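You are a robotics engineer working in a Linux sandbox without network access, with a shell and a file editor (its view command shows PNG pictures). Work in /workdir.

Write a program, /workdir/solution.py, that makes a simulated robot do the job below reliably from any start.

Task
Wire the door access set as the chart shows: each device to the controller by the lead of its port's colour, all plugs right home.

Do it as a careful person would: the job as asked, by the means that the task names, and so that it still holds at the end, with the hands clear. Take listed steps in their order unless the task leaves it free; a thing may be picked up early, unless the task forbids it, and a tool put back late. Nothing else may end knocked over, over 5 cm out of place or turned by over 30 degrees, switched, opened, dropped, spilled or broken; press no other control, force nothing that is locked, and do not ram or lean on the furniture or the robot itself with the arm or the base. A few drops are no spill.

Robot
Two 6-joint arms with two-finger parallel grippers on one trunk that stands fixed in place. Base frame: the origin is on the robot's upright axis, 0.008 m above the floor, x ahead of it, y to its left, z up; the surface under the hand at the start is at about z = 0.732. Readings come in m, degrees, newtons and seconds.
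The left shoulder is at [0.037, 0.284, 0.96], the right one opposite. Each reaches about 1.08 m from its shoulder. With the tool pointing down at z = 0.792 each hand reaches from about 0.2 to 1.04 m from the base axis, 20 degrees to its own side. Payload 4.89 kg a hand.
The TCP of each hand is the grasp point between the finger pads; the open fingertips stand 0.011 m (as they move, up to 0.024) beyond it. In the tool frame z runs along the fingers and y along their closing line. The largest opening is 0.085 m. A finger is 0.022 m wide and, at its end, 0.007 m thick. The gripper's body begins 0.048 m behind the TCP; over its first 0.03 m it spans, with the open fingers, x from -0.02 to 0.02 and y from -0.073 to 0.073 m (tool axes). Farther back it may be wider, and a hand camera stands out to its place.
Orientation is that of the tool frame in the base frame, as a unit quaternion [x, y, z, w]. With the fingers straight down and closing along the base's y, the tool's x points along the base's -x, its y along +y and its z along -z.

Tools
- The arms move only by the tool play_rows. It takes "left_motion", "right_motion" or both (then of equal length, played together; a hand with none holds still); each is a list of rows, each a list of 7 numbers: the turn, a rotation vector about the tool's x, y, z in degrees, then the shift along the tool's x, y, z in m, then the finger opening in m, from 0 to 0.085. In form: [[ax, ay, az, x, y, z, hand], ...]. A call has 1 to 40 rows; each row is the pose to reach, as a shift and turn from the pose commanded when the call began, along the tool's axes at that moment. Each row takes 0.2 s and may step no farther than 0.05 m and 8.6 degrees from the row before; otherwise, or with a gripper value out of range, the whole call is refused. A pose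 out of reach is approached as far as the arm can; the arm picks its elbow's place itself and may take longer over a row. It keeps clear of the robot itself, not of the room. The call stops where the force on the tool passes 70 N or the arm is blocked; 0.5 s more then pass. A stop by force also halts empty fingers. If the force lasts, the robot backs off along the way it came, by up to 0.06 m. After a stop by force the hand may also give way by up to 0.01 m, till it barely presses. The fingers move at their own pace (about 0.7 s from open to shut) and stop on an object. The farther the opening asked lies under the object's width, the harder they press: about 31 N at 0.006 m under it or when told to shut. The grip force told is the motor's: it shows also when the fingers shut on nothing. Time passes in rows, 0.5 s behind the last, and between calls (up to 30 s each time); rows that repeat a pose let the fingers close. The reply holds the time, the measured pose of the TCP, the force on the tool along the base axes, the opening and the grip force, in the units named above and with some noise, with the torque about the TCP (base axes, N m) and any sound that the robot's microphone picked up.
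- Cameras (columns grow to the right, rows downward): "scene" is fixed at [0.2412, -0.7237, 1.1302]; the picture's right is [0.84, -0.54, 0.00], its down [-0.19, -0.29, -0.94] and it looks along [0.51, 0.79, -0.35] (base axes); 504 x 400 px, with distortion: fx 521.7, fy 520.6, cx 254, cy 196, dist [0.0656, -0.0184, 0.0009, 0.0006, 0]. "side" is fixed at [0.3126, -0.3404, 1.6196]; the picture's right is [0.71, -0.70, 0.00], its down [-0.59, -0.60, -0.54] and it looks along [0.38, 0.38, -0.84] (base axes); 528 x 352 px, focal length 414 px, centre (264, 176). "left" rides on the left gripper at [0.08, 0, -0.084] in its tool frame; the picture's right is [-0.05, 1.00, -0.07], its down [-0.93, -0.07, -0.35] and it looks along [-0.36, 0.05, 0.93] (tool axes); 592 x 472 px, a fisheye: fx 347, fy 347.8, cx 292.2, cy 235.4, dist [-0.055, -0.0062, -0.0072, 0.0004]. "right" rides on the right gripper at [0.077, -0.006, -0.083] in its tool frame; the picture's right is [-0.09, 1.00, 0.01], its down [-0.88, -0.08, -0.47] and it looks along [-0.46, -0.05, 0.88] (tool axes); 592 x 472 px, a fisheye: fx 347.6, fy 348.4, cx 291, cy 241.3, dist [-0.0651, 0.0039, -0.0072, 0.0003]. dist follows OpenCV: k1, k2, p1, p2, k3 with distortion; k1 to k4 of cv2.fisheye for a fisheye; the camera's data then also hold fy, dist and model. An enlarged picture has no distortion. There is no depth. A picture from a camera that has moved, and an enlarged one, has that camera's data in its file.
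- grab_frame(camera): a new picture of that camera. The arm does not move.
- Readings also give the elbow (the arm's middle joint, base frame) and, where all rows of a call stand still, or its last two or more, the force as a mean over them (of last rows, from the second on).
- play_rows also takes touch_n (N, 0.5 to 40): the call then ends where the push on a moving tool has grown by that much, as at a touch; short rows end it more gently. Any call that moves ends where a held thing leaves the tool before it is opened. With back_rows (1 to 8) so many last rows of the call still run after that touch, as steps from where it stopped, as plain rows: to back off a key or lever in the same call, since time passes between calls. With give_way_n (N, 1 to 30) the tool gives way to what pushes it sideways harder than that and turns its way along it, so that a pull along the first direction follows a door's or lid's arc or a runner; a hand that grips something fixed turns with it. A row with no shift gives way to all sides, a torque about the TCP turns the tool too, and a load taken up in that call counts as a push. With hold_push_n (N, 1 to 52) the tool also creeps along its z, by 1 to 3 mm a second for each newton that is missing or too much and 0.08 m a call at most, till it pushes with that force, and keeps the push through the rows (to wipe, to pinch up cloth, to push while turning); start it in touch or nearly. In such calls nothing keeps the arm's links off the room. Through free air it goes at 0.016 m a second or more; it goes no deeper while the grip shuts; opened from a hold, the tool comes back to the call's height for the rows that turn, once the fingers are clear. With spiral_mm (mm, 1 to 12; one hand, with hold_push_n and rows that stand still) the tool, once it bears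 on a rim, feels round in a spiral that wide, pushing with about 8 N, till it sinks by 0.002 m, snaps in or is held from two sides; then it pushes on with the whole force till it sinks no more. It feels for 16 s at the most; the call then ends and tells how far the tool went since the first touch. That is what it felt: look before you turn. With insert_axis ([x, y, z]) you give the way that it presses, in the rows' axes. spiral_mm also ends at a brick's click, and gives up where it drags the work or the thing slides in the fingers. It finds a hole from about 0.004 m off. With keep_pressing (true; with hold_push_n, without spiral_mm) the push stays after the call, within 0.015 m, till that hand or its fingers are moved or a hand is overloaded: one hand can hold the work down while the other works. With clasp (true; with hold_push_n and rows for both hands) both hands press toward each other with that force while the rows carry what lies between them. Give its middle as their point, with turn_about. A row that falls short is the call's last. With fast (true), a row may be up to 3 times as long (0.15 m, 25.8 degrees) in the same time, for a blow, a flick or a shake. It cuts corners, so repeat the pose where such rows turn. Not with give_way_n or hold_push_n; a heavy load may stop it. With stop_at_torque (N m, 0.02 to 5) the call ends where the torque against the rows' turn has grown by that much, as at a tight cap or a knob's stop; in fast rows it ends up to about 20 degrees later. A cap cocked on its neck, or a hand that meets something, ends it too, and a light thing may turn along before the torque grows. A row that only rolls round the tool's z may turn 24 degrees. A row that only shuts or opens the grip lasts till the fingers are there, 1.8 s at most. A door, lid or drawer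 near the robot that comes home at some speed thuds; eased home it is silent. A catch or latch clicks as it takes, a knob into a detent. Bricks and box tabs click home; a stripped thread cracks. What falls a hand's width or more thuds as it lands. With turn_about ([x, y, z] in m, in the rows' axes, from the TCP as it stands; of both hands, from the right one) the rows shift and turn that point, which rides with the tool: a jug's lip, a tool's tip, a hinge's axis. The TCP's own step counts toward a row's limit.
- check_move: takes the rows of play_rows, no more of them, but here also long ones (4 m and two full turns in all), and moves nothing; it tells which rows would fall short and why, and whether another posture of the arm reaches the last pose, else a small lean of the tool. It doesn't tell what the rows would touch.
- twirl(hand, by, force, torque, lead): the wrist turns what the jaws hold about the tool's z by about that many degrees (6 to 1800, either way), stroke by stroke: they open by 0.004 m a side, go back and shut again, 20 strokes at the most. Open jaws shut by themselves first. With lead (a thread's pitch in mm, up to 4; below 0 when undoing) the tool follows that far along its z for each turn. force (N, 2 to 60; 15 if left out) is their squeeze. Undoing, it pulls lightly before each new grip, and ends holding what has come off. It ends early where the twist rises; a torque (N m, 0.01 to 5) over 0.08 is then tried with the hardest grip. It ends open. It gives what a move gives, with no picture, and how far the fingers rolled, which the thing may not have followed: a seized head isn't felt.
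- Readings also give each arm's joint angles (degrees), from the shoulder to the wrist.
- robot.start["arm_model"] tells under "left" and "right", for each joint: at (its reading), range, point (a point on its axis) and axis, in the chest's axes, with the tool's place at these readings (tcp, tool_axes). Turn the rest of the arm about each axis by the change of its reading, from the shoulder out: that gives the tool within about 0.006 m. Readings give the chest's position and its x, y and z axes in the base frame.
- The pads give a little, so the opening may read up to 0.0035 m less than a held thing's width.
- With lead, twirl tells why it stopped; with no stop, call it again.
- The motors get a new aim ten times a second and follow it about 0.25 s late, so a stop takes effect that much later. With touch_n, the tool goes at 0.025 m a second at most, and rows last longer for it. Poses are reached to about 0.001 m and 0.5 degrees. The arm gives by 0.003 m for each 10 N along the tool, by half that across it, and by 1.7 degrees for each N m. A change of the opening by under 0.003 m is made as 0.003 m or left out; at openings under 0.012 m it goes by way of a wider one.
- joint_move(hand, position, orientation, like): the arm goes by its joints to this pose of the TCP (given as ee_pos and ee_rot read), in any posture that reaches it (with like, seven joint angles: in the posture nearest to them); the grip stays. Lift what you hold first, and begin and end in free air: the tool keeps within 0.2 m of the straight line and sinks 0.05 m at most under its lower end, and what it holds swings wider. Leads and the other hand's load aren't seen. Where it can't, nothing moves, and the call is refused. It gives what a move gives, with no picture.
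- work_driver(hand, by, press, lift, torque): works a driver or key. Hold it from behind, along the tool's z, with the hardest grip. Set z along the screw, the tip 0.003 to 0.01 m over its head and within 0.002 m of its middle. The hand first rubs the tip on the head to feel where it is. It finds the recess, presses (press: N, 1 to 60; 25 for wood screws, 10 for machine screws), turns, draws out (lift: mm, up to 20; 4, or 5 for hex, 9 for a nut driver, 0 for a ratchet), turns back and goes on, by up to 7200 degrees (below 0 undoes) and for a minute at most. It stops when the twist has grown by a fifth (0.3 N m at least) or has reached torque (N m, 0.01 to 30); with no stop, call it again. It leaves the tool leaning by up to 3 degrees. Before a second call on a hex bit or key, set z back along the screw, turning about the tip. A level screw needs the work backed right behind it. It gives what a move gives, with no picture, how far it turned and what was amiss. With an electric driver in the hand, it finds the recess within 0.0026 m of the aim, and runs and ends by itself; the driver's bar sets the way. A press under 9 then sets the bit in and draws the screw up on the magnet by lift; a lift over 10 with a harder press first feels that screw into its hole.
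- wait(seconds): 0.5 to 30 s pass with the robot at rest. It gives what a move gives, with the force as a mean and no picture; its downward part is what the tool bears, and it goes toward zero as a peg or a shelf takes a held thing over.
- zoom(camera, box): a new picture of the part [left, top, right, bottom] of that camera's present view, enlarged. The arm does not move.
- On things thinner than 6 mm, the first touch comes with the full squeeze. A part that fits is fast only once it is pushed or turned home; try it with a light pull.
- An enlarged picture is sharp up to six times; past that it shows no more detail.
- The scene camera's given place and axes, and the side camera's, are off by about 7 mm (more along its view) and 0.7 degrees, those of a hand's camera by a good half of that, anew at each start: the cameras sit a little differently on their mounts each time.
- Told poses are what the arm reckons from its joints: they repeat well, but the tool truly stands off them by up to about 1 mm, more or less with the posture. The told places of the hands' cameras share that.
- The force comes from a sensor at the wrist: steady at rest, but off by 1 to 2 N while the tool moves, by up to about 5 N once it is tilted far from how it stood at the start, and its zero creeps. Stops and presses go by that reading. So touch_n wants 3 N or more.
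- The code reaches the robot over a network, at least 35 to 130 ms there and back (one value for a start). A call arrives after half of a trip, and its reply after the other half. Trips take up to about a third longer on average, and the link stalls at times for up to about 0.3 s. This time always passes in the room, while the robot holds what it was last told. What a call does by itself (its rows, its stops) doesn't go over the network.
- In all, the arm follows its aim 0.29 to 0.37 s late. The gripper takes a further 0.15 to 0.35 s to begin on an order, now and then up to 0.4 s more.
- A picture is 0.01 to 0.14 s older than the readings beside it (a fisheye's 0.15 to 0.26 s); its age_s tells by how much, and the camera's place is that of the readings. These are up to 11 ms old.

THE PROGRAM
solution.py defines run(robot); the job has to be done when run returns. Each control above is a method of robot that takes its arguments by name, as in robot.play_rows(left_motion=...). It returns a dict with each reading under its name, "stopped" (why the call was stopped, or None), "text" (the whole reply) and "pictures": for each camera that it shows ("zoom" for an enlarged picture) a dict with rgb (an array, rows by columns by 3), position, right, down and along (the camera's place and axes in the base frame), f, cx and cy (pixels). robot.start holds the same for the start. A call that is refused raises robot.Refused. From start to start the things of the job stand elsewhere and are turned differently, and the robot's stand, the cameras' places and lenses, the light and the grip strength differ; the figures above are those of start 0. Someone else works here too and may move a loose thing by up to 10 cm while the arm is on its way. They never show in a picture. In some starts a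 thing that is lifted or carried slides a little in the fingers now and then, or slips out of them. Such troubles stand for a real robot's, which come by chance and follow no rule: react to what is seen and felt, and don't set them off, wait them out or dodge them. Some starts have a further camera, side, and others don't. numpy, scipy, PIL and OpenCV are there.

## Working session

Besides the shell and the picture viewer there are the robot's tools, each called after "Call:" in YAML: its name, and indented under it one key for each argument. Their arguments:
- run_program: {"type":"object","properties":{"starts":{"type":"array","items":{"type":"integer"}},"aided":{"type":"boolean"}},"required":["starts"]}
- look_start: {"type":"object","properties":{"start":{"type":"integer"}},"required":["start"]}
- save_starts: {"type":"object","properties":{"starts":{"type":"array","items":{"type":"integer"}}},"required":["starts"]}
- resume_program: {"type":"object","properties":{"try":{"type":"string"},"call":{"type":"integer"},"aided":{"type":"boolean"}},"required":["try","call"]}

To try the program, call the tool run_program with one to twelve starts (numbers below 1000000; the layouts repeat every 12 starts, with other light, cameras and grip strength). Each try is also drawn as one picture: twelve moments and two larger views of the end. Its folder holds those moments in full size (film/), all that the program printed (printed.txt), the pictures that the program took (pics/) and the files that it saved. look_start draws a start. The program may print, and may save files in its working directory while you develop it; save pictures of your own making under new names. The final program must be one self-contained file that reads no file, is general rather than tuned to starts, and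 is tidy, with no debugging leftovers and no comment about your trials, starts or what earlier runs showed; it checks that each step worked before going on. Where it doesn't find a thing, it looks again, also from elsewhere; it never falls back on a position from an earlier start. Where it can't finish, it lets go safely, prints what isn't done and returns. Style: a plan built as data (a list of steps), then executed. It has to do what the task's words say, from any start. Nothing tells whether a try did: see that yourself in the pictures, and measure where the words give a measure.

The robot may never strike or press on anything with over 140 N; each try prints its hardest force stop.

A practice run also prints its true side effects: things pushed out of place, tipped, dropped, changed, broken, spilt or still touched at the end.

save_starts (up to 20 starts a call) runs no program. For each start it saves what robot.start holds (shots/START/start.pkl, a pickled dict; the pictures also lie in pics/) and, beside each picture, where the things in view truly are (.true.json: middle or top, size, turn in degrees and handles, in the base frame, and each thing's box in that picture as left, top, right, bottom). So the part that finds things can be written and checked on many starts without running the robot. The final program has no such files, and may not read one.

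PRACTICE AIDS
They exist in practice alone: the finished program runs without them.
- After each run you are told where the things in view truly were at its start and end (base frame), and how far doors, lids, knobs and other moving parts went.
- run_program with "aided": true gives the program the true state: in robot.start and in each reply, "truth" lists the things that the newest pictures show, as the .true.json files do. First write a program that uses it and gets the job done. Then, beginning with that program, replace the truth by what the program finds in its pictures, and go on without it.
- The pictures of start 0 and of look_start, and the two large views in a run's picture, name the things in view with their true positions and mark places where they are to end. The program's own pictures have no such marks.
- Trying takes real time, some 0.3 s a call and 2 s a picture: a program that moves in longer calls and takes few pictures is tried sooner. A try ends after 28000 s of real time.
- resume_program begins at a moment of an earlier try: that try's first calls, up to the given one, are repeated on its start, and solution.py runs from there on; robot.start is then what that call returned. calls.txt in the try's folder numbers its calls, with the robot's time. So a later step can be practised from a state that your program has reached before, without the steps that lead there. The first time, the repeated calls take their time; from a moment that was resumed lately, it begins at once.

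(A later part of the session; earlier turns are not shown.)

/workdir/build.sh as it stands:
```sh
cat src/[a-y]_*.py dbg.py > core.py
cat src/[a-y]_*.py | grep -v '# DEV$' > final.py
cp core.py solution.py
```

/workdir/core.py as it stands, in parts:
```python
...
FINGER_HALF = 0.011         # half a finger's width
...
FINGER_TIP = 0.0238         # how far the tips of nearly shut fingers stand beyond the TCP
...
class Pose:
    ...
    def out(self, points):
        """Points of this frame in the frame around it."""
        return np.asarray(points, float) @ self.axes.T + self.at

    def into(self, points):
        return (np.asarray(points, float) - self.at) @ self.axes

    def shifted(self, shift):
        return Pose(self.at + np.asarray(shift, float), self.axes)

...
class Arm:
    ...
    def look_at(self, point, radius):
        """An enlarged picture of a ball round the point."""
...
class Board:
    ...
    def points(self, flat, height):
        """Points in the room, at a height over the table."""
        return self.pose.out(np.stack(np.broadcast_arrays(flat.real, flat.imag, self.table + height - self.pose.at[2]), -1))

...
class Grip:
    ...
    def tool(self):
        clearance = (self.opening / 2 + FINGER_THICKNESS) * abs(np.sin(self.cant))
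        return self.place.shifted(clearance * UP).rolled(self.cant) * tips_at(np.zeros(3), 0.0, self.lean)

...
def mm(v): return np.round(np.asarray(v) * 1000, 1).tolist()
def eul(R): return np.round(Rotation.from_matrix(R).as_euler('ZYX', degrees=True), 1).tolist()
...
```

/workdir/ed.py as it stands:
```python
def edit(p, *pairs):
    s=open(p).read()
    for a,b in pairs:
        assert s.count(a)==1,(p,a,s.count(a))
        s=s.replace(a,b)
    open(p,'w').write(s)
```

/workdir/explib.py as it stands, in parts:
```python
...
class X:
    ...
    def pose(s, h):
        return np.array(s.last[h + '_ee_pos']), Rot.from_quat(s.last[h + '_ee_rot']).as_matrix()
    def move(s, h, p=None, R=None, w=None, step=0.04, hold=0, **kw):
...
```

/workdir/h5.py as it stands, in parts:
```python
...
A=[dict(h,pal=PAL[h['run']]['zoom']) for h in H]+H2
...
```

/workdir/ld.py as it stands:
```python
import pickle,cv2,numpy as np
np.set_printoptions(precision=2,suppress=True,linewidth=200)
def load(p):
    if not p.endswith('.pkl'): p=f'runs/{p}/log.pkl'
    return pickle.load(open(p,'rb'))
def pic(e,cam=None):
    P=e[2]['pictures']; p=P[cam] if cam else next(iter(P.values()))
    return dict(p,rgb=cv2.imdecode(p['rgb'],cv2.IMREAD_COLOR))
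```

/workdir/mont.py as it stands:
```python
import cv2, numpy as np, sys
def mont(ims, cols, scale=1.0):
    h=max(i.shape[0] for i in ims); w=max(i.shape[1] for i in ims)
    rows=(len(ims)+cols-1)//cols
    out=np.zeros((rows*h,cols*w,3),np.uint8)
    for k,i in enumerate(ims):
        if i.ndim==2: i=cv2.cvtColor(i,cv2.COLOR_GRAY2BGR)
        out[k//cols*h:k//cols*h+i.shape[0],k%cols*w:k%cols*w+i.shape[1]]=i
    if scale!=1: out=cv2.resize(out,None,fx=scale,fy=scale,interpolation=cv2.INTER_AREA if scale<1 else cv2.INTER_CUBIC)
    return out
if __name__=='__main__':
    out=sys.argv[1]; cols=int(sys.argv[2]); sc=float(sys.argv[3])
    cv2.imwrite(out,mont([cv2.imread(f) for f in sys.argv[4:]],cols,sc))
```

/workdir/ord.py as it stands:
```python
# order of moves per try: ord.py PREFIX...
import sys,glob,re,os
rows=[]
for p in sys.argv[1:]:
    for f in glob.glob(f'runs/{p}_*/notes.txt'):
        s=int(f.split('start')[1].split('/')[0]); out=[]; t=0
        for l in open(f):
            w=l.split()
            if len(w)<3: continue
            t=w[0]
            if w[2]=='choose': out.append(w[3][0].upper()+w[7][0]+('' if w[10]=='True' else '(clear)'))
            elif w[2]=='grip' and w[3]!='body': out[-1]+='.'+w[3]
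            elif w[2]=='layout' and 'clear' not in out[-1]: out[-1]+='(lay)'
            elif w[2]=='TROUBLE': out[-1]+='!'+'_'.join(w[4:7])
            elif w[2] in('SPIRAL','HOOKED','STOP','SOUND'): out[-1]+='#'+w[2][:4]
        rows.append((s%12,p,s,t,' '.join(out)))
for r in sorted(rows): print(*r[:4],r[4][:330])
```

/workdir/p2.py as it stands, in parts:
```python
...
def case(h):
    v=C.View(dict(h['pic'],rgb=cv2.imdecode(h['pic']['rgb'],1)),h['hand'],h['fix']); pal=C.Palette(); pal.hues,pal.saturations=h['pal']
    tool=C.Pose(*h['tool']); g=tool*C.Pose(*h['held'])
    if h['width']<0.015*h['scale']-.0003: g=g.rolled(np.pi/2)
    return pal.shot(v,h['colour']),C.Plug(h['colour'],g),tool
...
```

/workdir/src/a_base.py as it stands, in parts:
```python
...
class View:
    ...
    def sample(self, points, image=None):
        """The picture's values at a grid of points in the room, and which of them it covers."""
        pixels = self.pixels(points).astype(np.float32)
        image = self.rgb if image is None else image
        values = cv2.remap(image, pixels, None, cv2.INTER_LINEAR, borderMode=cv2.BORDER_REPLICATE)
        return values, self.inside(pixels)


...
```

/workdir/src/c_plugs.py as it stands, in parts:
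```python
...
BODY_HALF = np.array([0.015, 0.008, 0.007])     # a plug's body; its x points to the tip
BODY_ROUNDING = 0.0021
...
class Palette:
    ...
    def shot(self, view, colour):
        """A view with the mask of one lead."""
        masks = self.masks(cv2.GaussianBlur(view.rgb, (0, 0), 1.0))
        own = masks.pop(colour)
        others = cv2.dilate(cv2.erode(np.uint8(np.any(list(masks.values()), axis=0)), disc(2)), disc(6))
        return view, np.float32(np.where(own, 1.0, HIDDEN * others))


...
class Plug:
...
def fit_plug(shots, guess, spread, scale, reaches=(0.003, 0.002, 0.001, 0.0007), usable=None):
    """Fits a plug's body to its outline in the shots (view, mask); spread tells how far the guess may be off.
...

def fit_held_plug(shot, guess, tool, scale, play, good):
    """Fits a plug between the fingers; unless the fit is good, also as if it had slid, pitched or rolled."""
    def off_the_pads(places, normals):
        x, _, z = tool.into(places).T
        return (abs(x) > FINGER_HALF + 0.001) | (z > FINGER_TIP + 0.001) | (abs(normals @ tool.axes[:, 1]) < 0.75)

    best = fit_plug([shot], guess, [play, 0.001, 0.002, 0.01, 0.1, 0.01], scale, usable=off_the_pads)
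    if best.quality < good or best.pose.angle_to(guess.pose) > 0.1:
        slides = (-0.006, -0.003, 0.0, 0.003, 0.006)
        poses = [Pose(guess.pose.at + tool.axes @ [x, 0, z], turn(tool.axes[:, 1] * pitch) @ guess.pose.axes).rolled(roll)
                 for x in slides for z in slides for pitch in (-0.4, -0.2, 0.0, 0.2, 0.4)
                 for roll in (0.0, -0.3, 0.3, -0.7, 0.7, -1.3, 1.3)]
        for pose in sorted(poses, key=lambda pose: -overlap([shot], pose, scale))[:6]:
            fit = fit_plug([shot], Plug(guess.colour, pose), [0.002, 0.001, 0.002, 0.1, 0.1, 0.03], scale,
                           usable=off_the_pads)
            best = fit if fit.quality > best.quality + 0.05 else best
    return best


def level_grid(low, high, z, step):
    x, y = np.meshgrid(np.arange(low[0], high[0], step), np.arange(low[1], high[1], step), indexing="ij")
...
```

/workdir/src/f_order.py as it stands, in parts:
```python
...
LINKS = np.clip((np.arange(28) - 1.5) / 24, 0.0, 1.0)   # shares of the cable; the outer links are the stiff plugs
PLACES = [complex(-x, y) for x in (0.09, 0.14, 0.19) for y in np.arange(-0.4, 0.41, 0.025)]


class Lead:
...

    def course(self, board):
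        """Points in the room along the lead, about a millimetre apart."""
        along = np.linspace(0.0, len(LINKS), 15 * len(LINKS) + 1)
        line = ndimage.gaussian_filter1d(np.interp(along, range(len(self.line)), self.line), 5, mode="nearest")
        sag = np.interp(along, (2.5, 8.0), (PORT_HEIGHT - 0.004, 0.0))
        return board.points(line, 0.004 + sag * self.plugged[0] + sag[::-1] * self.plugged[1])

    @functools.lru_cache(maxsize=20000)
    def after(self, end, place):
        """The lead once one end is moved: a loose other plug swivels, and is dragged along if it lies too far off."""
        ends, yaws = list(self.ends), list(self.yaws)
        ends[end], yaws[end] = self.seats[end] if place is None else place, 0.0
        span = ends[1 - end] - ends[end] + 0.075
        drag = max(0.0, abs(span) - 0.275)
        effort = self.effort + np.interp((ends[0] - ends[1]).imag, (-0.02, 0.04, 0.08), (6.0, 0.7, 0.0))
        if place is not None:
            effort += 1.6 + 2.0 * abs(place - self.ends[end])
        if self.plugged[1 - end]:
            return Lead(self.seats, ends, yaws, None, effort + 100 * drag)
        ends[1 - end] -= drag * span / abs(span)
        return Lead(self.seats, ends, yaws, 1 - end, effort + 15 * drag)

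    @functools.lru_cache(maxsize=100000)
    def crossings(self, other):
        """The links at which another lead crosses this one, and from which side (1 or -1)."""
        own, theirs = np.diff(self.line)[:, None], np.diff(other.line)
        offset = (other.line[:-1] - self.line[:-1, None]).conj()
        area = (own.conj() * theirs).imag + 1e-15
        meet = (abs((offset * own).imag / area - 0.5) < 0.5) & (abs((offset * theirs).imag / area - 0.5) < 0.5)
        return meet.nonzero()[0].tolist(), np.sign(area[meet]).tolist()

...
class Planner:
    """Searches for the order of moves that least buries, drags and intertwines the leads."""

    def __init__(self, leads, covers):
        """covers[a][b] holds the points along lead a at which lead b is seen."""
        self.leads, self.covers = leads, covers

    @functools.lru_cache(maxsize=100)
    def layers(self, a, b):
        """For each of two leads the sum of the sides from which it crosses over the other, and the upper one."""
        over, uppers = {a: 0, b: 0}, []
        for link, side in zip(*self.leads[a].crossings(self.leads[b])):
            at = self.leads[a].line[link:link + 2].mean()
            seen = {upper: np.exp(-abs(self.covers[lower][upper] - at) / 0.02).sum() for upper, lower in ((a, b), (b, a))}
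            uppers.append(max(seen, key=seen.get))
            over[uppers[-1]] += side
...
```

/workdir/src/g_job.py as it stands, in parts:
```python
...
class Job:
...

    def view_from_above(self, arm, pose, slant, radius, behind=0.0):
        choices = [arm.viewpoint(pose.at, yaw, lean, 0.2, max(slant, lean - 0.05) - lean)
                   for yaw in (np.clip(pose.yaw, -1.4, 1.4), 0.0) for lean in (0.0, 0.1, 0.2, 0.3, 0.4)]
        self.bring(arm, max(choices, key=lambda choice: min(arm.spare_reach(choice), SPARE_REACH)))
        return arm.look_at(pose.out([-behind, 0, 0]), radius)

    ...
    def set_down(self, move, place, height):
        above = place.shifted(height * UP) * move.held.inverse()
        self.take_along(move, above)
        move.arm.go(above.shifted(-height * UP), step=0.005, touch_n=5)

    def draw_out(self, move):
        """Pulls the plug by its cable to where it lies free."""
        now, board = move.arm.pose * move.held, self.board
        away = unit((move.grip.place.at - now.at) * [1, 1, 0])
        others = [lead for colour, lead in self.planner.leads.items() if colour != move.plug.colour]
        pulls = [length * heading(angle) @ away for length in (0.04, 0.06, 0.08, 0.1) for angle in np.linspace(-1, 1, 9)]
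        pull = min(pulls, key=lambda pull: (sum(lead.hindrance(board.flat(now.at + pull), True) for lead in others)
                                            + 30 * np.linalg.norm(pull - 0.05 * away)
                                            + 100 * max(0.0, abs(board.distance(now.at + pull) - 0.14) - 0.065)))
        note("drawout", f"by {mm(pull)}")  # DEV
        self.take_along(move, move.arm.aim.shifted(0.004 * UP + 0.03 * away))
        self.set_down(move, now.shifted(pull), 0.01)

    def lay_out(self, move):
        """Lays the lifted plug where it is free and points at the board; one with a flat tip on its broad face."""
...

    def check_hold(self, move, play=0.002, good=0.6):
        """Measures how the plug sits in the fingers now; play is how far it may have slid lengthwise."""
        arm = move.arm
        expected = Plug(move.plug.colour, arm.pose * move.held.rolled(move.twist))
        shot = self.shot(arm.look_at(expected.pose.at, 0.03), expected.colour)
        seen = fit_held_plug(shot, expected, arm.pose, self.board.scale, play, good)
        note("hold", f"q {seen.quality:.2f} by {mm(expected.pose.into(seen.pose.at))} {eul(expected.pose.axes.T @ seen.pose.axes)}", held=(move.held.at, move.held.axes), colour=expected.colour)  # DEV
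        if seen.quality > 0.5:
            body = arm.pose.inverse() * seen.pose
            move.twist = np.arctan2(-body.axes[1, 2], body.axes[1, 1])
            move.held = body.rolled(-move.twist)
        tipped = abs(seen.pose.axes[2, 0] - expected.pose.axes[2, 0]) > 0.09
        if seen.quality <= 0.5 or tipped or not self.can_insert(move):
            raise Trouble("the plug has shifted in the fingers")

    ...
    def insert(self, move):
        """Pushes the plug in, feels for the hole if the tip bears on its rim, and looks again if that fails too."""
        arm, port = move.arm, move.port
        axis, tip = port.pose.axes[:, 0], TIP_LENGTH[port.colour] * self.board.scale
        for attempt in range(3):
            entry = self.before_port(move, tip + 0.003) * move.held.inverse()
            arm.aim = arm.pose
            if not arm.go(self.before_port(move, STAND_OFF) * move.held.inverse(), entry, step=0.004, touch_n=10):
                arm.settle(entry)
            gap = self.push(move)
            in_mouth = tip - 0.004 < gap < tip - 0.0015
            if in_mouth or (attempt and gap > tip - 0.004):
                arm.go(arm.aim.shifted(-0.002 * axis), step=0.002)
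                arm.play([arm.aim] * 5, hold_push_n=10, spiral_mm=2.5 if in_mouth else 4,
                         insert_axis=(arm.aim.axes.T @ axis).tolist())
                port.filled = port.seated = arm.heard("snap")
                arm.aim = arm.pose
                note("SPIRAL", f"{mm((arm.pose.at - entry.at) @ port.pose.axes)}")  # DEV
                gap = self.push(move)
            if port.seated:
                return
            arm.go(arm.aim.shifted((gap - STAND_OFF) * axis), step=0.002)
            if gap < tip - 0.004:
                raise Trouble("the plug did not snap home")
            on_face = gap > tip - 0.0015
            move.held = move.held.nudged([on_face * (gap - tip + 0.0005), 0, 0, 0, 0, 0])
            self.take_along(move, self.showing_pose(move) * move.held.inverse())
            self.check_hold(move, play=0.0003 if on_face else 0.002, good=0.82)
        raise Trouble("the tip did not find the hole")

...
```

```bash
cd /workdir && cat > e.py <<'EOF'
from ed import edit
edit('src/c_plugs.py',
('''def fit_held_plug(shot, guess, tool, scale, play, good):''','''def fit_held_plug(shot, guess, tool, opening, scale, play, good):'''),
('''    def off_the_pads(places, normals):
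        x, _, z = tool.into(places).T
        return (abs(x) > FINGER_HALF + 0.001) | (z > FINGER_TIP + 0.001) | (abs(normals @ tool.axes[:, 1]) < 0.75)

    best = fit_plug([shot], guess, [play, 0.001, 0.002, 0.01, 0.1, 0.01], scale, usable=off_the_pads)''',
'''    def in_sight(places, normals):
        eye, rim = tool.into(shot[0].pose.at), tool.into(places + normals * BODY_ROUNDING)
        x, y, z = (eye + np.linspace(0.6, 1.0, 30)[:, None, None] * (rim - eye)).T
        return ((abs(x) > FINGER_HALF + 0.001) | (z > FINGER_TIP + 0.001) | (abs(y) < opening / 2 - 0.001)).all(1)

    def fills_opening(pose):
        width = 2 * scale * (abs(tool.axes[:, 1] @ pose.axes) @ (BODY_HALF - BODY_ROUNDING) + BODY_ROUNDING)
        return abs(width - opening) < 0.0014

    best = fit_plug([shot], guess, [play, 0.001, 0.002, 0.01, 0.1, 0.01], scale, usable=in_sight)'''),
('''            fit = fit_plug([shot], Plug(guess.colour, pose), [0.002, 0.001, 0.002, 0.1, 0.1, 0.03], scale,
                           usable=off_the_pads)
            best = fit if fit.quality > best.quality + 0.05 else best
    return best


def level''','''            fit = fit_plug([shot], Plug(guess.colour, pose), [0.002, 0.001, 0.002, 0.1, 0.1, 0.03], scale, usable=in_sight)
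            best = fit if fit.quality > best.quality + 0.05 and fills_opening(fit.pose) else best
    return best


def level'''))
edit('src/g_job.py',
('def check_hold(self, move, play=0.002, good=0.6):','def check_hold(self, move, play=0.002, good=0.7):'),
('fit_held_plug(shot, expected, arm.pose, self.board.scale, play, good)','fit_held_plug(shot, expected, arm.pose, arm.width, self.board.scale, play, good)'),
('good=0.82','good=0.86'))
EOF
python e.py && sh build.sh && cat > h6.py <<'EOF'
from h5 import *
for i in (293,294,295,139,112,85,84,390):
    h=A[i]; shot,g,tool=case(h)
    for good in(.7,.99):
        p=C.fit_held_plug(shot,g,tool,h['width'],h['scale'],.002,good); print(i,h['run'],h['k'],h['colour'],round(h['width']/h['scale']*1e3,1),good,round(p.quality,2),C.mm(g.pose.into(p.pose.at)),C.eul(g.pose.axes.T@p.pose.axes),'|',h['text'],h['next'][:30])
EOF
python h6.py
```

```text
293 021_start479055 85 red 16.2 0.7 0.94 [3.5, 0.3, -3.3] [-1.4, -21.6, 5.0] | q 0.69 by [1.2, 0.1, 0.3] [-0.5, -2.1, 0.3] 8.9:0 8.5:11 8.0:16 side [2. 0
293 021_start479055 85 red 16.2 0.99 0.94 [3.5, 0.3, -3.3] [-1.4, -21.6, 5.0] | q 0.69 by [1.2, 0.1, 0.3] [-0.5, -2.1, 0.3] 8.9:0 8.5:11 8.0:16 side [2. 0
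294 021_start479055 86 red 16.2 0.7 0.91 [3.9, -0.1, -4.6] [0.2, -24.6, 2.1] | q 0.80 by [1.1, -0.2, -0.7] [0.8, -4.5, 0.9] 8.1:0 8.1:9 7.0:17 side [1. 0.
294 021_start479055 86 red 16.2 0.99 0.91 [3.9, -0.1, -4.6] [0.2, -24.6, 2.1] | q 0.80 by [1.1, -0.2, -0.7] [0.8, -4.5, 0.9] 8.1:0 8.1:9 7.0:17 side [1. 0.
295 021_start498300 36 red 16.4 0.7 0.92 [-1.8, -0.2, -0.8] [0.1, -11.2, -0.1] | q 0.91 by [0.1, -0.2, -2.6] [0.0, -17.0, -1.7] the plug has shifted in the fi
295 021_start498300 36 red 16.4 0.99 0.92 [-1.8, -0.2, -0.8] [0.1, -11.2, -0.1] | q 0.91 by [0.1, -0.2, -2.6] [0.0, -17.0, -1.7] the plug has shifted in the fi
139 013_start2413 81 yellow 16.1 0.7 0.93 [-0.1, -0.3, 1.4] [-0.1, -7.4, 0.0] | q 0.86 by [0.8, -0.3, 0.6] [-0.3, -9.3, -0.4] the plug has shifted in the fi
139 013_start2413 81 yellow 16.1 0.99 0.93 [-0.1, -0.3, 1.4] [-0.1, -7.4, 0.0] | q 0.86 by [0.8, -0.3, 0.6] [-0.3, -9.3, -0.4] the plug has shifted in the fi
112 010_start130 113 red 16.8 0.7 0.43 [-0.8, 1.8, -0.4] [0.3, 4.5, 0.1] | q 0.41 by [-0.0, 1.9, -0.8] [0.1, 3.7, 0.0] the plug has shifted in the fi
112 010_start130 113 red 16.8 0.99 0.43 [-0.8, 1.8, -0.4] [0.3, 4.5, 0.1] | q 0.41 by [-0.0, 1.9, -0.8] [0.1, 3.7, 0.0] the plug has shifted in the fi
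85 010_start128 60 yellow 16.5 0.7 0.78 [0.7, -0.0, 0.6] [0.0, 0.7, -0.3] | q 0.74 by [0.1, -0.0, 1.1] [0.3, 1.5, -0.3] 13.1:3 12.6:13 12.3:17 side [4
85 010_start128 60 yellow 16.5 0.99 0.9 [3.2, -0.1, -1.5] [-0.2, -2.7, -3.7] | q 0.74 by [0.1, -0.0, 1.1] [0.3, 1.5, -0.3] 13.1:3 12.6:13 12.3:17 side [4
84 010_start128 59 yellow 16.7 0.7 0.79 [0.3, 0.0, 0.5] [0.0, -0.4, -0.2] | q 0.66 by [0.4, 0.0, 0.4] [0.2, -0.4, -0.2] 11.1:1 10.3:8 10.0:19 side [2.
84 010_start128 59 yellow 16.7 0.99 0.97 [-1.6, -0.0, 2.0] [-0.1, 1.0, -4.4] | q 0.66 by [0.4, 0.0, 0.4] [0.2, -0.4, -0.2] 11.1:1 10.3:8 10.0:19 side [2.
390 022_start978296 156 orange 16.0 0.7 0.8 [0.0, -0.4, -0.2] [0.1, 0.1, 0.0] | q 0.72 by [0.3, 0.8, -0.2] [3.4, 0.8, 1.4] 9.0:1 6.9:7 5.0:13 4.3:15 2.3:
390 022_start978296 156 orange 16.0 0.99 0.8 [0.0, -0.4, -0.2] [0.1, 0.1, 0.0] | q 0.72 by [0.3, 0.8, -0.2] [3.4, 0.8, 1.4] 9.0:1 6.9:7 5.0:13 4.3:15 2.3:
```

```bash
cd /workdir && awk '$1>=576 && $1<=730' runs/022_start978296/notes.txt | cut -c1-170 | grep -v -E ' (down) '; cat sv.py
```

```text
576 p99 push 11.9:0 9.5:5 6.6:8 5.1:13 5.0:18 1.8:16 0.1:18! -0.0:22 -0.2:30 side [-2.  7.] 
585 p101 loose o0.99 o0.89 y0.89 g0.99 g0.97 b1.00 b0.99
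585 p101 order 9.9 Yc Od Oc Bc Bd Gc Gd | ry:-1,0 oy:0,1 og:-1,0
585 p101 choose yellow port of the controller left to_port True at (-0.148+0.159j) yaw 66 first 1.1
594 p103 examine q 0.95 z -0.3 ypr [66.8, -0.2, 0.7]
594 p103 grip body cost 2.7 at [-0.0, -1.7, -5.5] open 23.0 lean 0.20 entry [0.0, 0.0, 0.0] tip False to_port True
597 p104 approach q 0.95 moved [-0.1, -0.0, -0.4] z -0.8 ypr [66.7, 0.2, 0.0]
602 p104 shut w 15.2 F [0.6 0.5 4. ] held [-0.0, 2.4, 22.0] grip 39.7
606 p104 carry w 15.2 F [ 0.6  1.  -0.3] 
612 p104 carry w 15.2 F [ 2.2  5.9 -0.3] stopped in row 8 (left hand): the force on the tool changed 
612 p104 TROUBLE the lead is caught
632 p106 loose o0.99 o0.99 y1.00 g0.99 g0.98 b0.99 b0.99
632 p106 order 9.4 Yc Od Oc Bc Bd Gc Gd | ry:-1,0 oy:0,1 og:-1,0
632 p106 choose yellow port of the controller left to_port True at (-0.143+0.154j) yaw 78 first 1.0
641 p108 examine q 0.88 z -0.7 ypr [81.3, -0.0, 0.8]
641 p108 grip cable cost 5.6 at [-79.6, 2.5, -5.5] open 18.0 lean 0.20 entry [0.0, 0.0, 0.0] tip True to_port False
645 p109 centre share 0.96 by -0.5
649 p109 shut w 2.0 F [-0.3  0.7  1.4] held [-78.5, -0.8, 36.9] grip 40.0
649 p109 drawout by [-33.2, -72.8, 0.0]
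651 p109 carry w 2.0 F [-0.4  0.6  0.6] 
654 p109 carry w 2.0 F [0.3 1.2 1. ] 
667 p111 loose o0.99 o0.99 y0.98 g0.99 g0.98 b0.99 b0.99
667 p111 order 6.0 Yc Od Oc Bc Bd Gc Gd | oy:0,1 og:-1,0
667 p111 choose yellow port of the controller left to_port True at (-0.163+0.077j) yaw 66 first 0.1
675 p113 examine q 0.98 z -0.5 ypr [65.8, -0.2, 0.4]
675 p113 grip cable cost 4.6 at [-30.2, 0.4, -5.6] open 18.0 lean 0.20 entry [0.0, 0.0, 0.0] tip True to_port False
678 p114 centre share 0.97 by -0.5
683 p114 shut w 8.4 F [-0.2  0.8  0.8] held [-30.2, 0.1, 26.1] grip 39.5
683 p114 drawout by [-24.5, -54.8, 0.0]
685 p114 carry w 8.4 F [0.5 0.6 0.1] 
687 p114 carry w 8.4 F [0.6 0.3 0.2] 
700 p116 loose o0.99 o0.98 y0.99 g0.99 g0.98 b0.99 b0.99
700 p116 order 5.2 Yc Od Oc Bc Bd Gc Gd | oy:0,1 og:-1,0
700 p116 choose yellow port of the controller left to_port True at (-0.188+0.023j) yaw 66 first 0.1
708 p118 examine q 0.98 z -0.8 ypr [66.5, 0.2, 0.8]
708 p118 grip body cost 0.4 at [-2.0, -0.1, -5.1] open 26.2 lean 0.20 entry [0.0, 0.0, 0.0] tip False to_port True
711 p119 approach q 0.99 moved [-0.2, 0.0, 0.2] z -0.5 ypr [66.4, 0.5, 0.1]
716 p119 shut w 15.2 F [0.2 1.2 0.7] held [-1.9, -0.1, 20.6] grip 39.6
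719 p119 carry w 15.2 F [0.4 0.8 0.9] 
727 p119 carry w 15.2 F [0.3 0.7 0.6] 
727 p120 hold q 0.85 by [-0.4, 0.2, -0.2] [0.1, -2.1, -0.0]
# ortho views of the surveys of runs: sv.py cols RUN:sel RUN:sel ...
import sys
from ld import *
from core import *
from mont import mont
ims=[]
for a in sys.argv[2:]:
    run,sel=a.split(':',1); L=load(run)
    n=[e[1] for e in L if e[1].get('tag')=='ports'][0]; P=np.array([p[2] for p in n['ports']]); c=(P[0]+P[-1])/2
    I=[i for i,e in enumerate(L) if e[1].get('tag')=='survey']; pics=[i for i,e in enumerate(L) if e[0] in('zoom','grab_frame')]
    for i in np.atleast_1d(eval(f'np.array(I)[{sel}]')):
        J=[j for j in pics if j>i][:2]; V=[View(pic(L[j]),L[j][1]['camera'],n['fixes'][L[j][1]['camera']]) for j in J]
        st=0.0015 if int(sys.argv[1])>2 else 0.001
        g=level_grid((c[0]-0.3,c[1]-0.4),(c[0]+0.06,c[1]+0.4),c[2]-0.02,st); out=np.zeros(g.shape,np.uint8); seam=(V[0].pose.at[1]+V[1].pose.at[1])/2
        for v in V:
            rgb,seen=v.sample(g); m=seen&((g[...,1]>seam)==(v.pose.at[1]>seam)); out[m]=rgb[m]
        im=np.uint8(255*(out[::-1,::-1,::-1]/255.)**0.7).copy(); cv2.putText(im,f'{run} p{pics.index(J[1])}',(5,im.shape[0]-6),0,0.5,(255,255,255),1)
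        lo=[e[1] for e in L[i:] if e[1].get('tag')=='loose'][0]
        for col,at,yaw in lo['plugs']:
            f=lambda p:(int((g[-1,-1,1]-p[1])/st),int((g[-1,-1,0]-p[0])/st))
            cv2.line(im,f(at),f(at+0.02*heading(yaw)[:,0]),(0,0,0),1); cv2.circle(im,f(at),2,(255,255,255),-1)
        ims.append(im)
cv2.imwrite('v/a.png',mont(ims,int(sys.argv[1])))
```

```bash
cd /workdir && cat > e.py <<'EOF'
from ed import edit
edit('src/g_job.py',
('''        self.set_down(move, now.shifted(pull), 0.01)
''','''        self.set_down(move, now.shifted(pull), 0.01)
        self.failures[move.port, "body"] /= 2
'''),
('slant, radius, behind=0.0):','slant, radius):'),
('arm.look_at(pose.out([-behind, 0, 0]), radius)','arm.look_at(pose.at, radius)'))
EOF
python e.py && sh build.sh && python -c "
import random
random.seed(23); print([random.randrange(1000,83000)*12+k for k in range(12)])"
```

```text
[467988, 143413, 38858, 943179, 494464, 678497, 608406, 845755, 575216, 216957, 313990, 432563]
```

Call:
run_program:
  starts: [467988,143413,38858,943179,494464,678497,608406,845755,575216,216957,313990,432563]

```text
start 467988: the program ran to its end; ended at 946 s after 416 calls; force stops 0; side effects: none; picture: runs/023_start467988/film.png
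truly, at the start (base frame, m): blue lead middle [0.678, 0.205, 0.735]; blue plug middle [0.794, 0.266, 0.739], turned -85.0 degrees; blue plug middle [0.77, 0.198, 0.739], turned -59.0 degrees; red lead middle [0.61, 0.044, 0.735]; red plug middle [0.701, 0.04, 0.739], turned -130.0 degrees; red plug middle [0.698, -0.055, 0.739], turned -147.0 degrees; yellow lead middle [0.717, -0.066, 0.735]; yellow plug middle [0.822, -0.072, 0.739], turned -114.0 degrees; yellow plug middle [0.824, -0.101, 0.739], turned -89.0 degrees; orange lead middle [0.665, -0.238, 0.735]; orange plug middle [0.768, -0.161, 0.739], turned -82.0 degrees; orange plug middle [0.772, -0.277, 0.739], turned -78.0 degrees; green lead middle [0.569, -0.288, 0.733]; green plug middle [0.663, -0.233, 0.739], turned -85.0 degrees; green plug middle [0.695, -0.313, 0.739], turned -85.0 degrees
truly, at the end (base frame, m): blue lead middle [0.735, 0.03, 0.748]; blue plug middle [0.844, 0.094, 0.766], turned -92.0 degrees; blue plug middle [0.84, -0.034, 0.766], turned -92.0 degrees; red lead middle [0.742, 0.095, 0.748]; red plug middle [0.846, 0.187, 0.766], turned -92.0 degrees; red plug middle [0.84, 0.006, 0.766], turned -92.0 degrees; yellow lead middle [0.73, -0.164, 0.748]; yellow plug middle [0.837, -0.112, 0.766], turned -92.0 degrees; yellow plug middle [0.833, -0.23, 0.766], turned -92.0 degrees; orange lead middle [0.737, -0.263, 0.748]; orange plug middle [0.834, -0.151, 0.766], turned -92.0 degrees; orange plug middle [0.827, -0.38, 0.766], turned -92.0 degrees; green lead middle [0.74, -0.185, 0.753]; green plug middle [0.839, -0.073, 0.766], turned -92.0 degrees; green plug middle [0.831, -0.305, 0.766], turned -92.0 degrees
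All ten plugs are home.

start 143413: the program ran to its end; ended at 1105 s after 491 calls; force stops 0; side effects: none; picture: runs/023_start143413/film.png
truly, at the start (base frame, m): blue lead middle [0.614, 0.157, 0.751]; blue plug middle [0.73, 0.212, 0.755], turned -85.0 degrees; blue plug middle [0.717, 0.1, 0.755], turned -93.0 degrees; red lead middle [0.7, 0.118, 0.751]; red plug middle [0.817, 0.16, 0.755], turned -96.0 degrees; red plug middle [0.794, 0.085, 0.755], turned -72.0 degrees; yellow lead middle [0.711, -0.026, 0.752]; yellow plug middle [0.809, -0.024, 0.755], turned -124.0 degrees; yellow plug middle [0.806, -0.121, 0.755], turned -122.0 degrees; orange lead middle [0.639, -0.079, 0.751]; orange plug middle [0.734, -0.049, 0.755], turned -106.0 degrees; orange plug middle [0.758, -0.116, 0.755], turned -90.0 degrees; green lead middle [0.644, -0.281, 0.751]; green plug middle [0.721, -0.163, 0.755], turned -57.0 degrees; green plug middle [0.767, -0.366, 0.755], turned -105.0 degrees
truly, at the end (base frame, m): blue lead middle [0.749, 0.05, 0.764]; blue plug middle [0.851, 0.123, 0.781], turned -86.0 degrees; blue plug middle [0.86, -0.005, 0.781], turned -86.0 degrees; red lead middle [0.749, 0.117, 0.764]; red plug middle [0.843, 0.215, 0.781], turned -86.0 degrees; red plug middle [0.856, 0.033, 0.781], turned -86.0 degrees; yellow lead middle [0.765, -0.148, 0.762]; yellow plug middle [0.866, -0.082, 0.781], turned -86.0 degrees; yellow plug middle [0.874, -0.2, 0.781], turned -86.0 degrees; orange lead middle [0.781, -0.242, 0.768]; orange plug middle [0.867, -0.121, 0.781], turned -86.0 degrees; orange plug middle [0.883, -0.35, 0.781], turned -86.0 degrees; green lead middle [0.777, -0.167, 0.767]; green plug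 middle [0.863, -0.044, 0.781], turned -86.0 degrees; green plug middle [0.88, -0.275, 0.781], turned -86.0 degrees
blue port of the controller: the plug has shifted in the fingers
orange port of the device: there is no room to grip the plug
orange port of the device: there is no room to grip the plug
orange port of the device: there is no room to grip the plug
orange port of the device: there is no room to grip the plug
All ten plugs are home.

start 38858: the simulator could not run this start; take another

start 943179: the program did not end by itself; ended at 245 s after 132 calls; force stops 0; side effects: access yellow lead a is still touched; picture: runs/023_start943179/film.png
truly, at the start (base frame, m): blue lead middle [0.722, 0.458, 0.741]; blue plug middle [0.864, 0.483, 0.745], turned -96.0 degrees; blue plug middle [0.783, 0.404, 0.745], turned -64.0 degrees; red lead middle [0.641, 0.23, 0.742]; red plug middle [0.727, 0.329, 0.745], turned -72.0 degrees; red plug middle [0.749, 0.21, 0.745], turned -56.0 degrees; yellow lead middle [0.644, 0.135, 0.741]; yellow plug middle [0.768, 0.173, 0.745], turned -86.0 degrees; yellow plug middle [0.739, 0.101, 0.745], turned -91.0 degrees; orange lead middle [0.697, -0.047, 0.742]; orange plug middle [0.79, 0.026, 0.745], turned -77.0 degrees; orange plug middle [0.813, -0.071, 0.745], turned -77.0 degrees; green lead middle [0.652, -0.116, 0.741]; green plug middle [0.772, -0.121, 0.745], turned -118.0 degrees; green plug middle [0.728, -0.21, 0.745], turned -116.0 degrees
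truly, at the end (base frame, m): blue lead middle [0.722, 0.458, 0.741]; blue plug middle [0.864, 0.483, 0.745], turned -96.0 degrees; blue plug middle [0.783, 0.404, 0.745], turned -64.0 degrees; red lead middle [0.628, 0.241, 0.741]; red plug middle [0.671, 0.333, 0.745], turned -74.0 degrees; red plug middle [0.773, 0.237, 0.745], turned -72.0 degrees; yellow lead middle [0.723, 0.035, 0.763]; yellow plug middle [0.76, 0.164, 0.8], turned -54.0 degrees; yellow plug middle [0.864, -0.018, 0.771], turned -87.0 degrees; orange lead middle [0.666, -0.048, 0.742]; orange plug middle [0.688, 0.083, 0.745], turned -41.0 degrees; orange plug middle [0.813, -0.071, 0.745], turned -79.0 degrees; green lead middle [0.652, -0.115, 0.741]; green plug middle [0.771, -0.119, 0.745], turned -120.0 degrees; green plug middle [0.728, -0.21, 0.745], turned -116.0 degrees; wiring chart middle [1.171, 0.147, 0.861], turned -98.0 degrees

start 494464: the simulator could not run this start; take another

start 678497: the program ran to its end; ended at 822 s after 359 calls; force stops 0; side effects: none; picture: runs/023_start678497/film.png
truly, at the start (base frame, m): blue lead middle [0.626, 0.1, 0.74]; blue plug middle [0.68, 0.166, 0.745], turned -95.0 degrees; blue plug middle [0.769, 0.103, 0.745], turned -63.0 degrees; red lead middle [0.723, 0.089, 0.742]; red plug middle [0.836, 0.156, 0.745], turned -102.0 degrees; red plug middle [0.815, 0.058, 0.745], turned -102.0 degrees; yellow lead middle [0.708, -0.077, 0.742]; yellow plug middle [0.771, -0.036, 0.745], turned -111.0 degrees; yellow plug middle [0.849, -0.093, 0.745], turned -78.0 degrees; orange lead middle [0.65, -0.141, 0.741]; orange plug middle [0.766, -0.1, 0.745], turned -84.0 degrees; orange plug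 middle [0.74, -0.181, 0.745], turned -58.0 degrees; green lead middle [0.702, -0.341, 0.741]; green plug middle [0.838, -0.314, 0.745], turned -103.0 degrees; green plug middle [0.777, -0.418, 0.745], turned -95.0 degrees
truly, at the end (base frame, m): blue lead middle [0.758, 0.032, 0.756]; blue plug middle [0.867, 0.092, 0.772], turned -91.0 degrees; blue plug middle [0.864, -0.035, 0.772], turned -91.0 degrees; red lead middle [0.769, 0.075, 0.757]; red plug middle [0.868, 0.185, 0.772], turned -91.0 degrees; red plug middle [0.864, 0.005, 0.772], turned -91.0 degrees; yellow lead middle [0.753, -0.169, 0.754]; yellow plug middle [0.862, -0.115, 0.772], turned -91.0 degrees; yellow plug middle [0.86, -0.232, 0.772], turned -92.0 degrees; orange lead middle [0.764, -0.258, 0.756]; orange plug middle [0.86, -0.155, 0.772], turned -91.0 degrees; orange plug middle [0.854, -0.382, 0.772], turned -91.0 degrees; green lead middle [0.765, -0.191, 0.76]; green plug middle [0.864, -0.075, 0.772], turned -91.0 degrees; green plug middle [0.858, -0.307, 0.772], turned -92.0 degrees
All ten plugs are home.

start 608406: the program ran to its end; ended at 1015 s after 480 calls; force stops 0; side effects: none; picture: runs/023_start608406/film.png
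truly, at the start (base frame, m): blue lead middle [0.725, 0.13, 0.745]; blue plug middle [0.815, 0.222, 0.749], turned -56.0 degrees; blue plug middle [0.808, 0.162, 0.749], turned -34.0 degrees; red lead middle [0.633, 0.085, 0.747]; red plug middle [0.735, 0.027, 0.75], turned -100.0 degrees; red plug middle [0.685, 0.005, 0.749], turned -122.0 degrees; yellow lead middle [0.723, 0.047, 0.747]; yellow plug middle [0.849, 0.051, 0.749], turned -153.0 degrees; yellow plug middle [0.77, -0.052, 0.749], turned -135.0 degrees; orange lead middle [0.692, -0.13, 0.745]; orange plug middle [0.799, -0.079, 0.749], turned -83.0 degrees; orange plug middle [0.794, -0.137, 0.749], turned -69.0 degrees; green lead middle [0.679, -0.334, 0.745]; green plug middle [0.804, -0.289, 0.749], turned -94.0 degrees; green plug middle [0.768, -0.409, 0.749], turned -97.0 degrees
truly, at the end (base frame, m): blue lead middle [0.763, 0.106, 0.758]; blue plug middle [0.875, 0.16, 0.775], turned -95.0 degrees; blue plug middle [0.863, 0.031, 0.775], turned -95.0 degrees; red lead middle [0.809, 0.187, 0.765]; red plug middle [0.881, 0.253, 0.774], turned 165.0 degrees; red plug middle [0.865, 0.069, 0.775], turned -96.0 degrees; yellow lead middle [0.746, -0.109, 0.758]; yellow plug middle [0.856, -0.044, 0.775], turned -96.0 degrees; yellow plug middle [0.846, -0.162, 0.775], turned -95.0 degrees; orange lead middle [0.75, -0.184, 0.758]; orange plug middle [0.851, -0.081, 0.775], turned -95.0 degrees; orange plug middle [0.83, -0.312, 0.775], turned -95.0 degrees; green lead middle [0.757, -0.117, 0.758]; green plug middle [0.86, -0.006, 0.775], turned -95.0 degrees; green plug middle [0.839, -0.237, 0.775], turned -96.0 degrees
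red port of the device: the fingers met something beside the plug
All ten plugs are home.

start 845755: the simulator could not run this start; take another

start 575216: the program ran to its end; ended at 909 s after 393 calls; force stops 0; side effects: none; picture: runs/023_start575216/film.png
truly, at the start (base frame, m): blue lead middle [0.742, 0.328, 0.735]; blue plug middle [0.846, 0.413, 0.738], turned -48.0 degrees; blue plug middle [0.82, 0.343, 0.738], turned -42.0 degrees; red lead middle [0.71, 0.159, 0.736]; red plug middle [0.784, 0.251, 0.738], turned -64.0 degrees; red plug middle [0.829, 0.161, 0.738], turned -64.0 degrees; yellow lead middle [0.691, 0.091, 0.735]; yellow plug middle [0.81, 0.117, 0.739], turned -102.0 degrees; yellow plug middle [0.785, 0.019, 0.738], turned -102.0 degrees; orange lead middle [0.676, -0.077, 0.735]; orange plug middle [0.811, -0.075, 0.738], turned -95.0 degrees; orange plug middle [0.744, -0.106, 0.738], turned -73.0 degrees; green lead middle [0.678, -0.182, 0.735]; green plug middle [0.804, -0.228, 0.738], turned -140.0 degrees; green plug middle [0.726, -0.256, 0.738], turned -110.0 degrees
truly, at the end (base frame, m): blue lead middle [0.773, 0.151, 0.748]; blue plug middle [0.878, 0.212, 0.764], turned -90.0 degrees; blue plug middle [0.879, 0.082, 0.764], turned -90.0 degrees; red lead middle [0.777, 0.208, 0.748]; red plug middle [0.876, 0.304, 0.764], turned -90.0 degrees; red plug middle [0.877, 0.121, 0.764], turned -90.0 degrees; yellow lead middle [0.772, -0.051, 0.747]; yellow plug middle [0.879, 0.006, 0.765], turned -90.0 degrees; yellow plug middle [0.879, -0.112, 0.764], turned -90.0 degrees; orange lead middle [0.786, -0.146, 0.747]; orange plug middle [0.877, -0.032, 0.765], turned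 -89.0 degrees; orange plug middle [0.878, -0.262, 0.765], turned -90.0 degrees; green lead middle [0.785, -0.076, 0.752]; green plug middle [0.879, 0.045, 0.765], turned -90.0 degrees; green plug middle [0.879, -0.187, 0.764], turned -90.0 degrees
green port of the controller: the fingers met something beside the plug
All ten plugs are home.

start 216957: the program ran to its end; ended at 908 s after 394 calls; force stops 0; side effects: none; picture: runs/023_start216957/film.png
truly, at the start (base frame, m): blue lead middle [0.686, 0.205, 0.754]; blue plug middle [0.78, 0.273, 0.757], turned -84.0 degrees; blue plug middle [0.806, 0.178, 0.757], turned -74.0 degrees; red lead middle [0.746, 0.188, 0.753]; red plug middle [0.852, 0.186, 0.757], turned -130.0 degrees; red plug middle [0.835, 0.111, 0.757], turned -94.0 degrees; yellow lead middle [0.711, 0.021, 0.753]; yellow plug middle [0.84, 0.072, 0.757], turned -83.0 degrees; yellow plug middle [0.8, -0.031, 0.757], turned -86.0 degrees; orange lead middle [0.698, -0.039, 0.754]; orange plug middle [0.81, 0.025, 0.757], turned -85.0 degrees; orange plug middle [0.799, -0.084, 0.757], turned -79.0 degrees; green lead middle [0.72, -0.25, 0.753]; green plug middle [0.832, -0.195, 0.757], turned -89.0 degrees; green plug middle [0.818, -0.29, 0.757], turned -55.0 degrees
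truly, at the end (base frame, m): blue lead middle [0.757, 0.129, 0.766]; blue plug middle [0.861, 0.197, 0.783], turned -87.0 degrees; blue plug middle [0.868, 0.069, 0.783], turned -87.0 degrees; red lead middle [0.759, 0.196, 0.766]; red plug middle [0.854, 0.29, 0.783], turned -87.0 degrees; red plug middle [0.864, 0.108, 0.783], turned -87.0 degrees; yellow lead middle [0.769, -0.073, 0.764]; yellow plug middle [0.872, -0.008, 0.783], turned -87.0 degrees; yellow plug middle [0.879, -0.126, 0.783], turned -87.0 degrees; orange lead middle [0.785, -0.166, 0.769]; orange plug middle [0.872, -0.047, 0.783], turned -86.0 degrees; orange plug middle [0.885, -0.276, 0.783], turned -87.0 degrees; green lead middle [0.782, -0.087, 0.769]; green plug middle [0.87, 0.031, 0.783], turned -87.0 degrees; green plug middle [0.883, -0.201, 0.783], turned -87.0 degrees
All ten plugs are home.

start 313990: the simulator could not run this start; take another

start 432563: the program ran to its end; ended at 881 s after 390 calls; force stops 0; side effects: none; picture: runs/023_start432563/film.png
truly, at the start (base frame, m): blue lead middle [0.707, 0.242, 0.748]; blue plug middle [0.797, 0.298, 0.752], turned -79.0 degrees; blue plug middle [0.821, 0.266, 0.752], turned -64.0 degrees; red lead middle [0.707, 0.001, 0.748]; red plug middle [0.797, 0.081, 0.752], turned -74.0 degrees; red plug middle [0.825, -0.014, 0.752], turned -73.0 degrees; yellow lead middle [0.713, -0.007, 0.75]; yellow plug middle [0.832, 0.042, 0.752], turned -91.0 degrees; yellow plug middle [0.814, -0.063, 0.752], turned -89.0 degrees; orange lead middle [0.641, -0.052, 0.751]; orange plug middle [0.756, 0.012, 0.752], turned -63.0 degrees; orange plug middle [0.738, -0.093, 0.752], turned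 -83.0 degrees; green lead middle [0.72, -0.41, 0.748]; green plug middle [0.74, -0.267, 0.752], turned -28.0 degrees; green plug middle [0.84, -0.389, 0.752], turned -40.0 degrees
truly, at the end (base frame, m): blue lead middle [0.76, 0.09, 0.762]; blue plug middle [0.868, 0.154, 0.779], turned -90.0 degrees; blue plug middle [0.867, 0.026, 0.779], turned -90.0 degrees; red lead middle [0.765, 0.157, 0.761]; red plug middle [0.867, 0.247, 0.779], turned -90.0 degrees; red plug middle [0.865, 0.066, 0.779], turned -90.0 degrees; yellow lead middle [0.759, -0.111, 0.761]; yellow plug middle [0.867, -0.052, 0.779], turned -90.0 degrees; yellow plug middle [0.866, -0.17, 0.779], turned -90.0 degrees; orange lead middle [0.771, -0.203, 0.761]; orange plug middle [0.865, -0.092, 0.779], turned -90.0 degrees; orange plug middle [0.864, -0.32, 0.779], turned -90.0 degrees; green lead middle [0.771, -0.128, 0.766]; green plug middle [0.867, -0.013, 0.779], turned -90.0 degrees; green plug middle [0.866, -0.245, 0.779], turned -90.0 degrees
All ten plugs are home.
```

```bash
cd /workdir; python ord.py 023; ls -la runs/023_start943179 runs/023_start38858 2>&1 | head -30; tail -3 runs/023_start943179/calls.txt | cut -c1-300; cat runs/023_start943179/printed.txt; free -m; cat /sys/fs/cgroup/memory.max /sys/fs/cgroup/memory.peak /sys/fs/cgroup/memory.events 2>/dev/null; df -h /workdir | tail -1; du -sh runs
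```

```text
0 023 467988 943 Bc(clear) Rd Rc Gd(clear) Gc(clear) Oc Od Gd Bd(clear) Bc Bd Yd Yc.cable Yc Gc
1 023 143413 1100 Gc(clear) Bd(clear) Yd Od(clear) Yc(clear) Bc!plug_has_shifted(lay) Bc Rd Rc Bd Gd Od!is_no_room Od!is_no_room Od!is_no_room Oc(clear) Oc(clear) Od!is_no_room Oc Od Yc Gc
5 023 678497 818 Yd Od(clear) Bc Rd Rc Bd Yc.sweep Oc Gc Gd Od.sweep
6 023 608406 1011 Yd(clear) Yd(clear) Yc(clear) Gc Gd Oc Od Yd Yc Bc Bd Rd.cable Rc(clear) Rc Rd.sweep!fingers_met_something Rd
8 023 575216 905 Gc(clear) Od Oc Yd Rd Gd Yc.sweep#STOP#SPIR Rc Bc Bd Gc.sweep!fingers_met_something Gc.cable Gc
9 023 216957 903 Gc(clear) Gd Od Oc(clear) Yd Yc Oc Gc Bd(clear) Bc Rd Rc Bd
11 023 432563 877 Gc(clear) Bc(clear) Od(clear) Oc Od Yd Yc Rd Rc Bc Bd Gd Gc
runs/023_start38858:
total 124
drwxr-xr-x  4 agent agent   4096 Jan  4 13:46 .
drwxr-xr-x 96 agent agent   4096 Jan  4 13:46 ..
drwxr-xr-x  2 agent agent  12288 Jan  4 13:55 .link
drwxr-xr-x  2 agent agent   4096 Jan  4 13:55 pics
-rw-r--r--  1 agent agent      0 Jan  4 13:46 printed.txt
-rw-r--r--  1 agent agent 101513 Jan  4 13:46 solution.py

runs/023_start943179:
total 1388
drwxr-xr-x  4 agent agent    4096 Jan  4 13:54 .
drwxr-xr-x 96 agent agent    4096 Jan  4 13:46 ..
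-rw-r--r--  1 agent agent    2514 Jan  1  1970 calls.txt
drwxr-xr-x  2 agent agent    4096 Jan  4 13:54 film
-rw-r--r--  1 agent agent 1295519 Jan  1  1970 film.png
drwxr-xr-x  2 agent agent    4096 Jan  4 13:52 pics
-rw-r--r--  1 agent agent       0 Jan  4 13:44 printed.txt
-rw-r--r--  1 agent agent  101513 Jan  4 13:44 solution.py
130 240.3 s play_rows
131 242.1 s play_rows
132 245.3 s play_rows
               total        used        free      shared  buff/cache   available
Mem:            3984         372        3428          13         419        3612
Swap:              0           0           0
/dev/vda        252G  8.6G   73G  11% /
6.7G	runs
```

```bash
cd /workdir && sed -i 's/lru_cache(maxsize=20000)/lru_cache(maxsize=CACHED)/; s/lru_cache(maxsize=100000)/lru_cache(maxsize=CACHED)/; s/lru_cache(maxsize=100)/lru_cache(maxsize=CACHED)/' src/f_order.py && cat > e.py <<'EOF'
from ed import edit
edit('src/f_order.py',
('''for y in np.arange(-0.4, 0.41, 0.025)]
''','''for y in np.arange(-0.4, 0.41, 0.025)]
CACHED = 4000
'''))
edit('src/a_base.py',
('''        pixels = self.pixels(points).astype(np.float32)
''','''        strips = np.array_split(points, 1 + points.size // 100_000)
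        pixels = np.concatenate([np.float32(self.pixels(strip)) for strip in strips])
'''))
EOF
python e.py && sh build.sh && python mem.py 023_start143413
```

```text
import 91 43
1 peak 99 now 99 anon 47 ['find_ports', 'travel', 'together', 'call']
3 peak 144 now 111 anon 56 ['find_ports', 'look_at', 'call']
41 peak 181 now 153 anon 97 ['learn_colours', 'look', 'call']
45 peak 258 now 166 anon 109 ['wire', 'survey', 'look_over', 'take_lookout']
blue port of the controller: the plug has shifted in the fingers
orange port of the device: there is no room to grip the plug
orange port of the device: there is no room to grip the plug
orange port of the device: there is no room to grip the plug
orange port of the device: there is no room to grip the plug
All ten plugs are home.
end 258 202 142 cpu 112.576252529 CacheInfo(hits=2902303, misses=46966, maxsize=4000, currsize=4000) CacheInfo(hits=973794, misses=987988, maxsize=4000, currsize=4000) CacheInfo(hits=894358, misses=346071, maxsize=4000, currsize=4000) CacheInfo(hits=1923808, misses=194192, maxsize=4000, currsize=4000)
```

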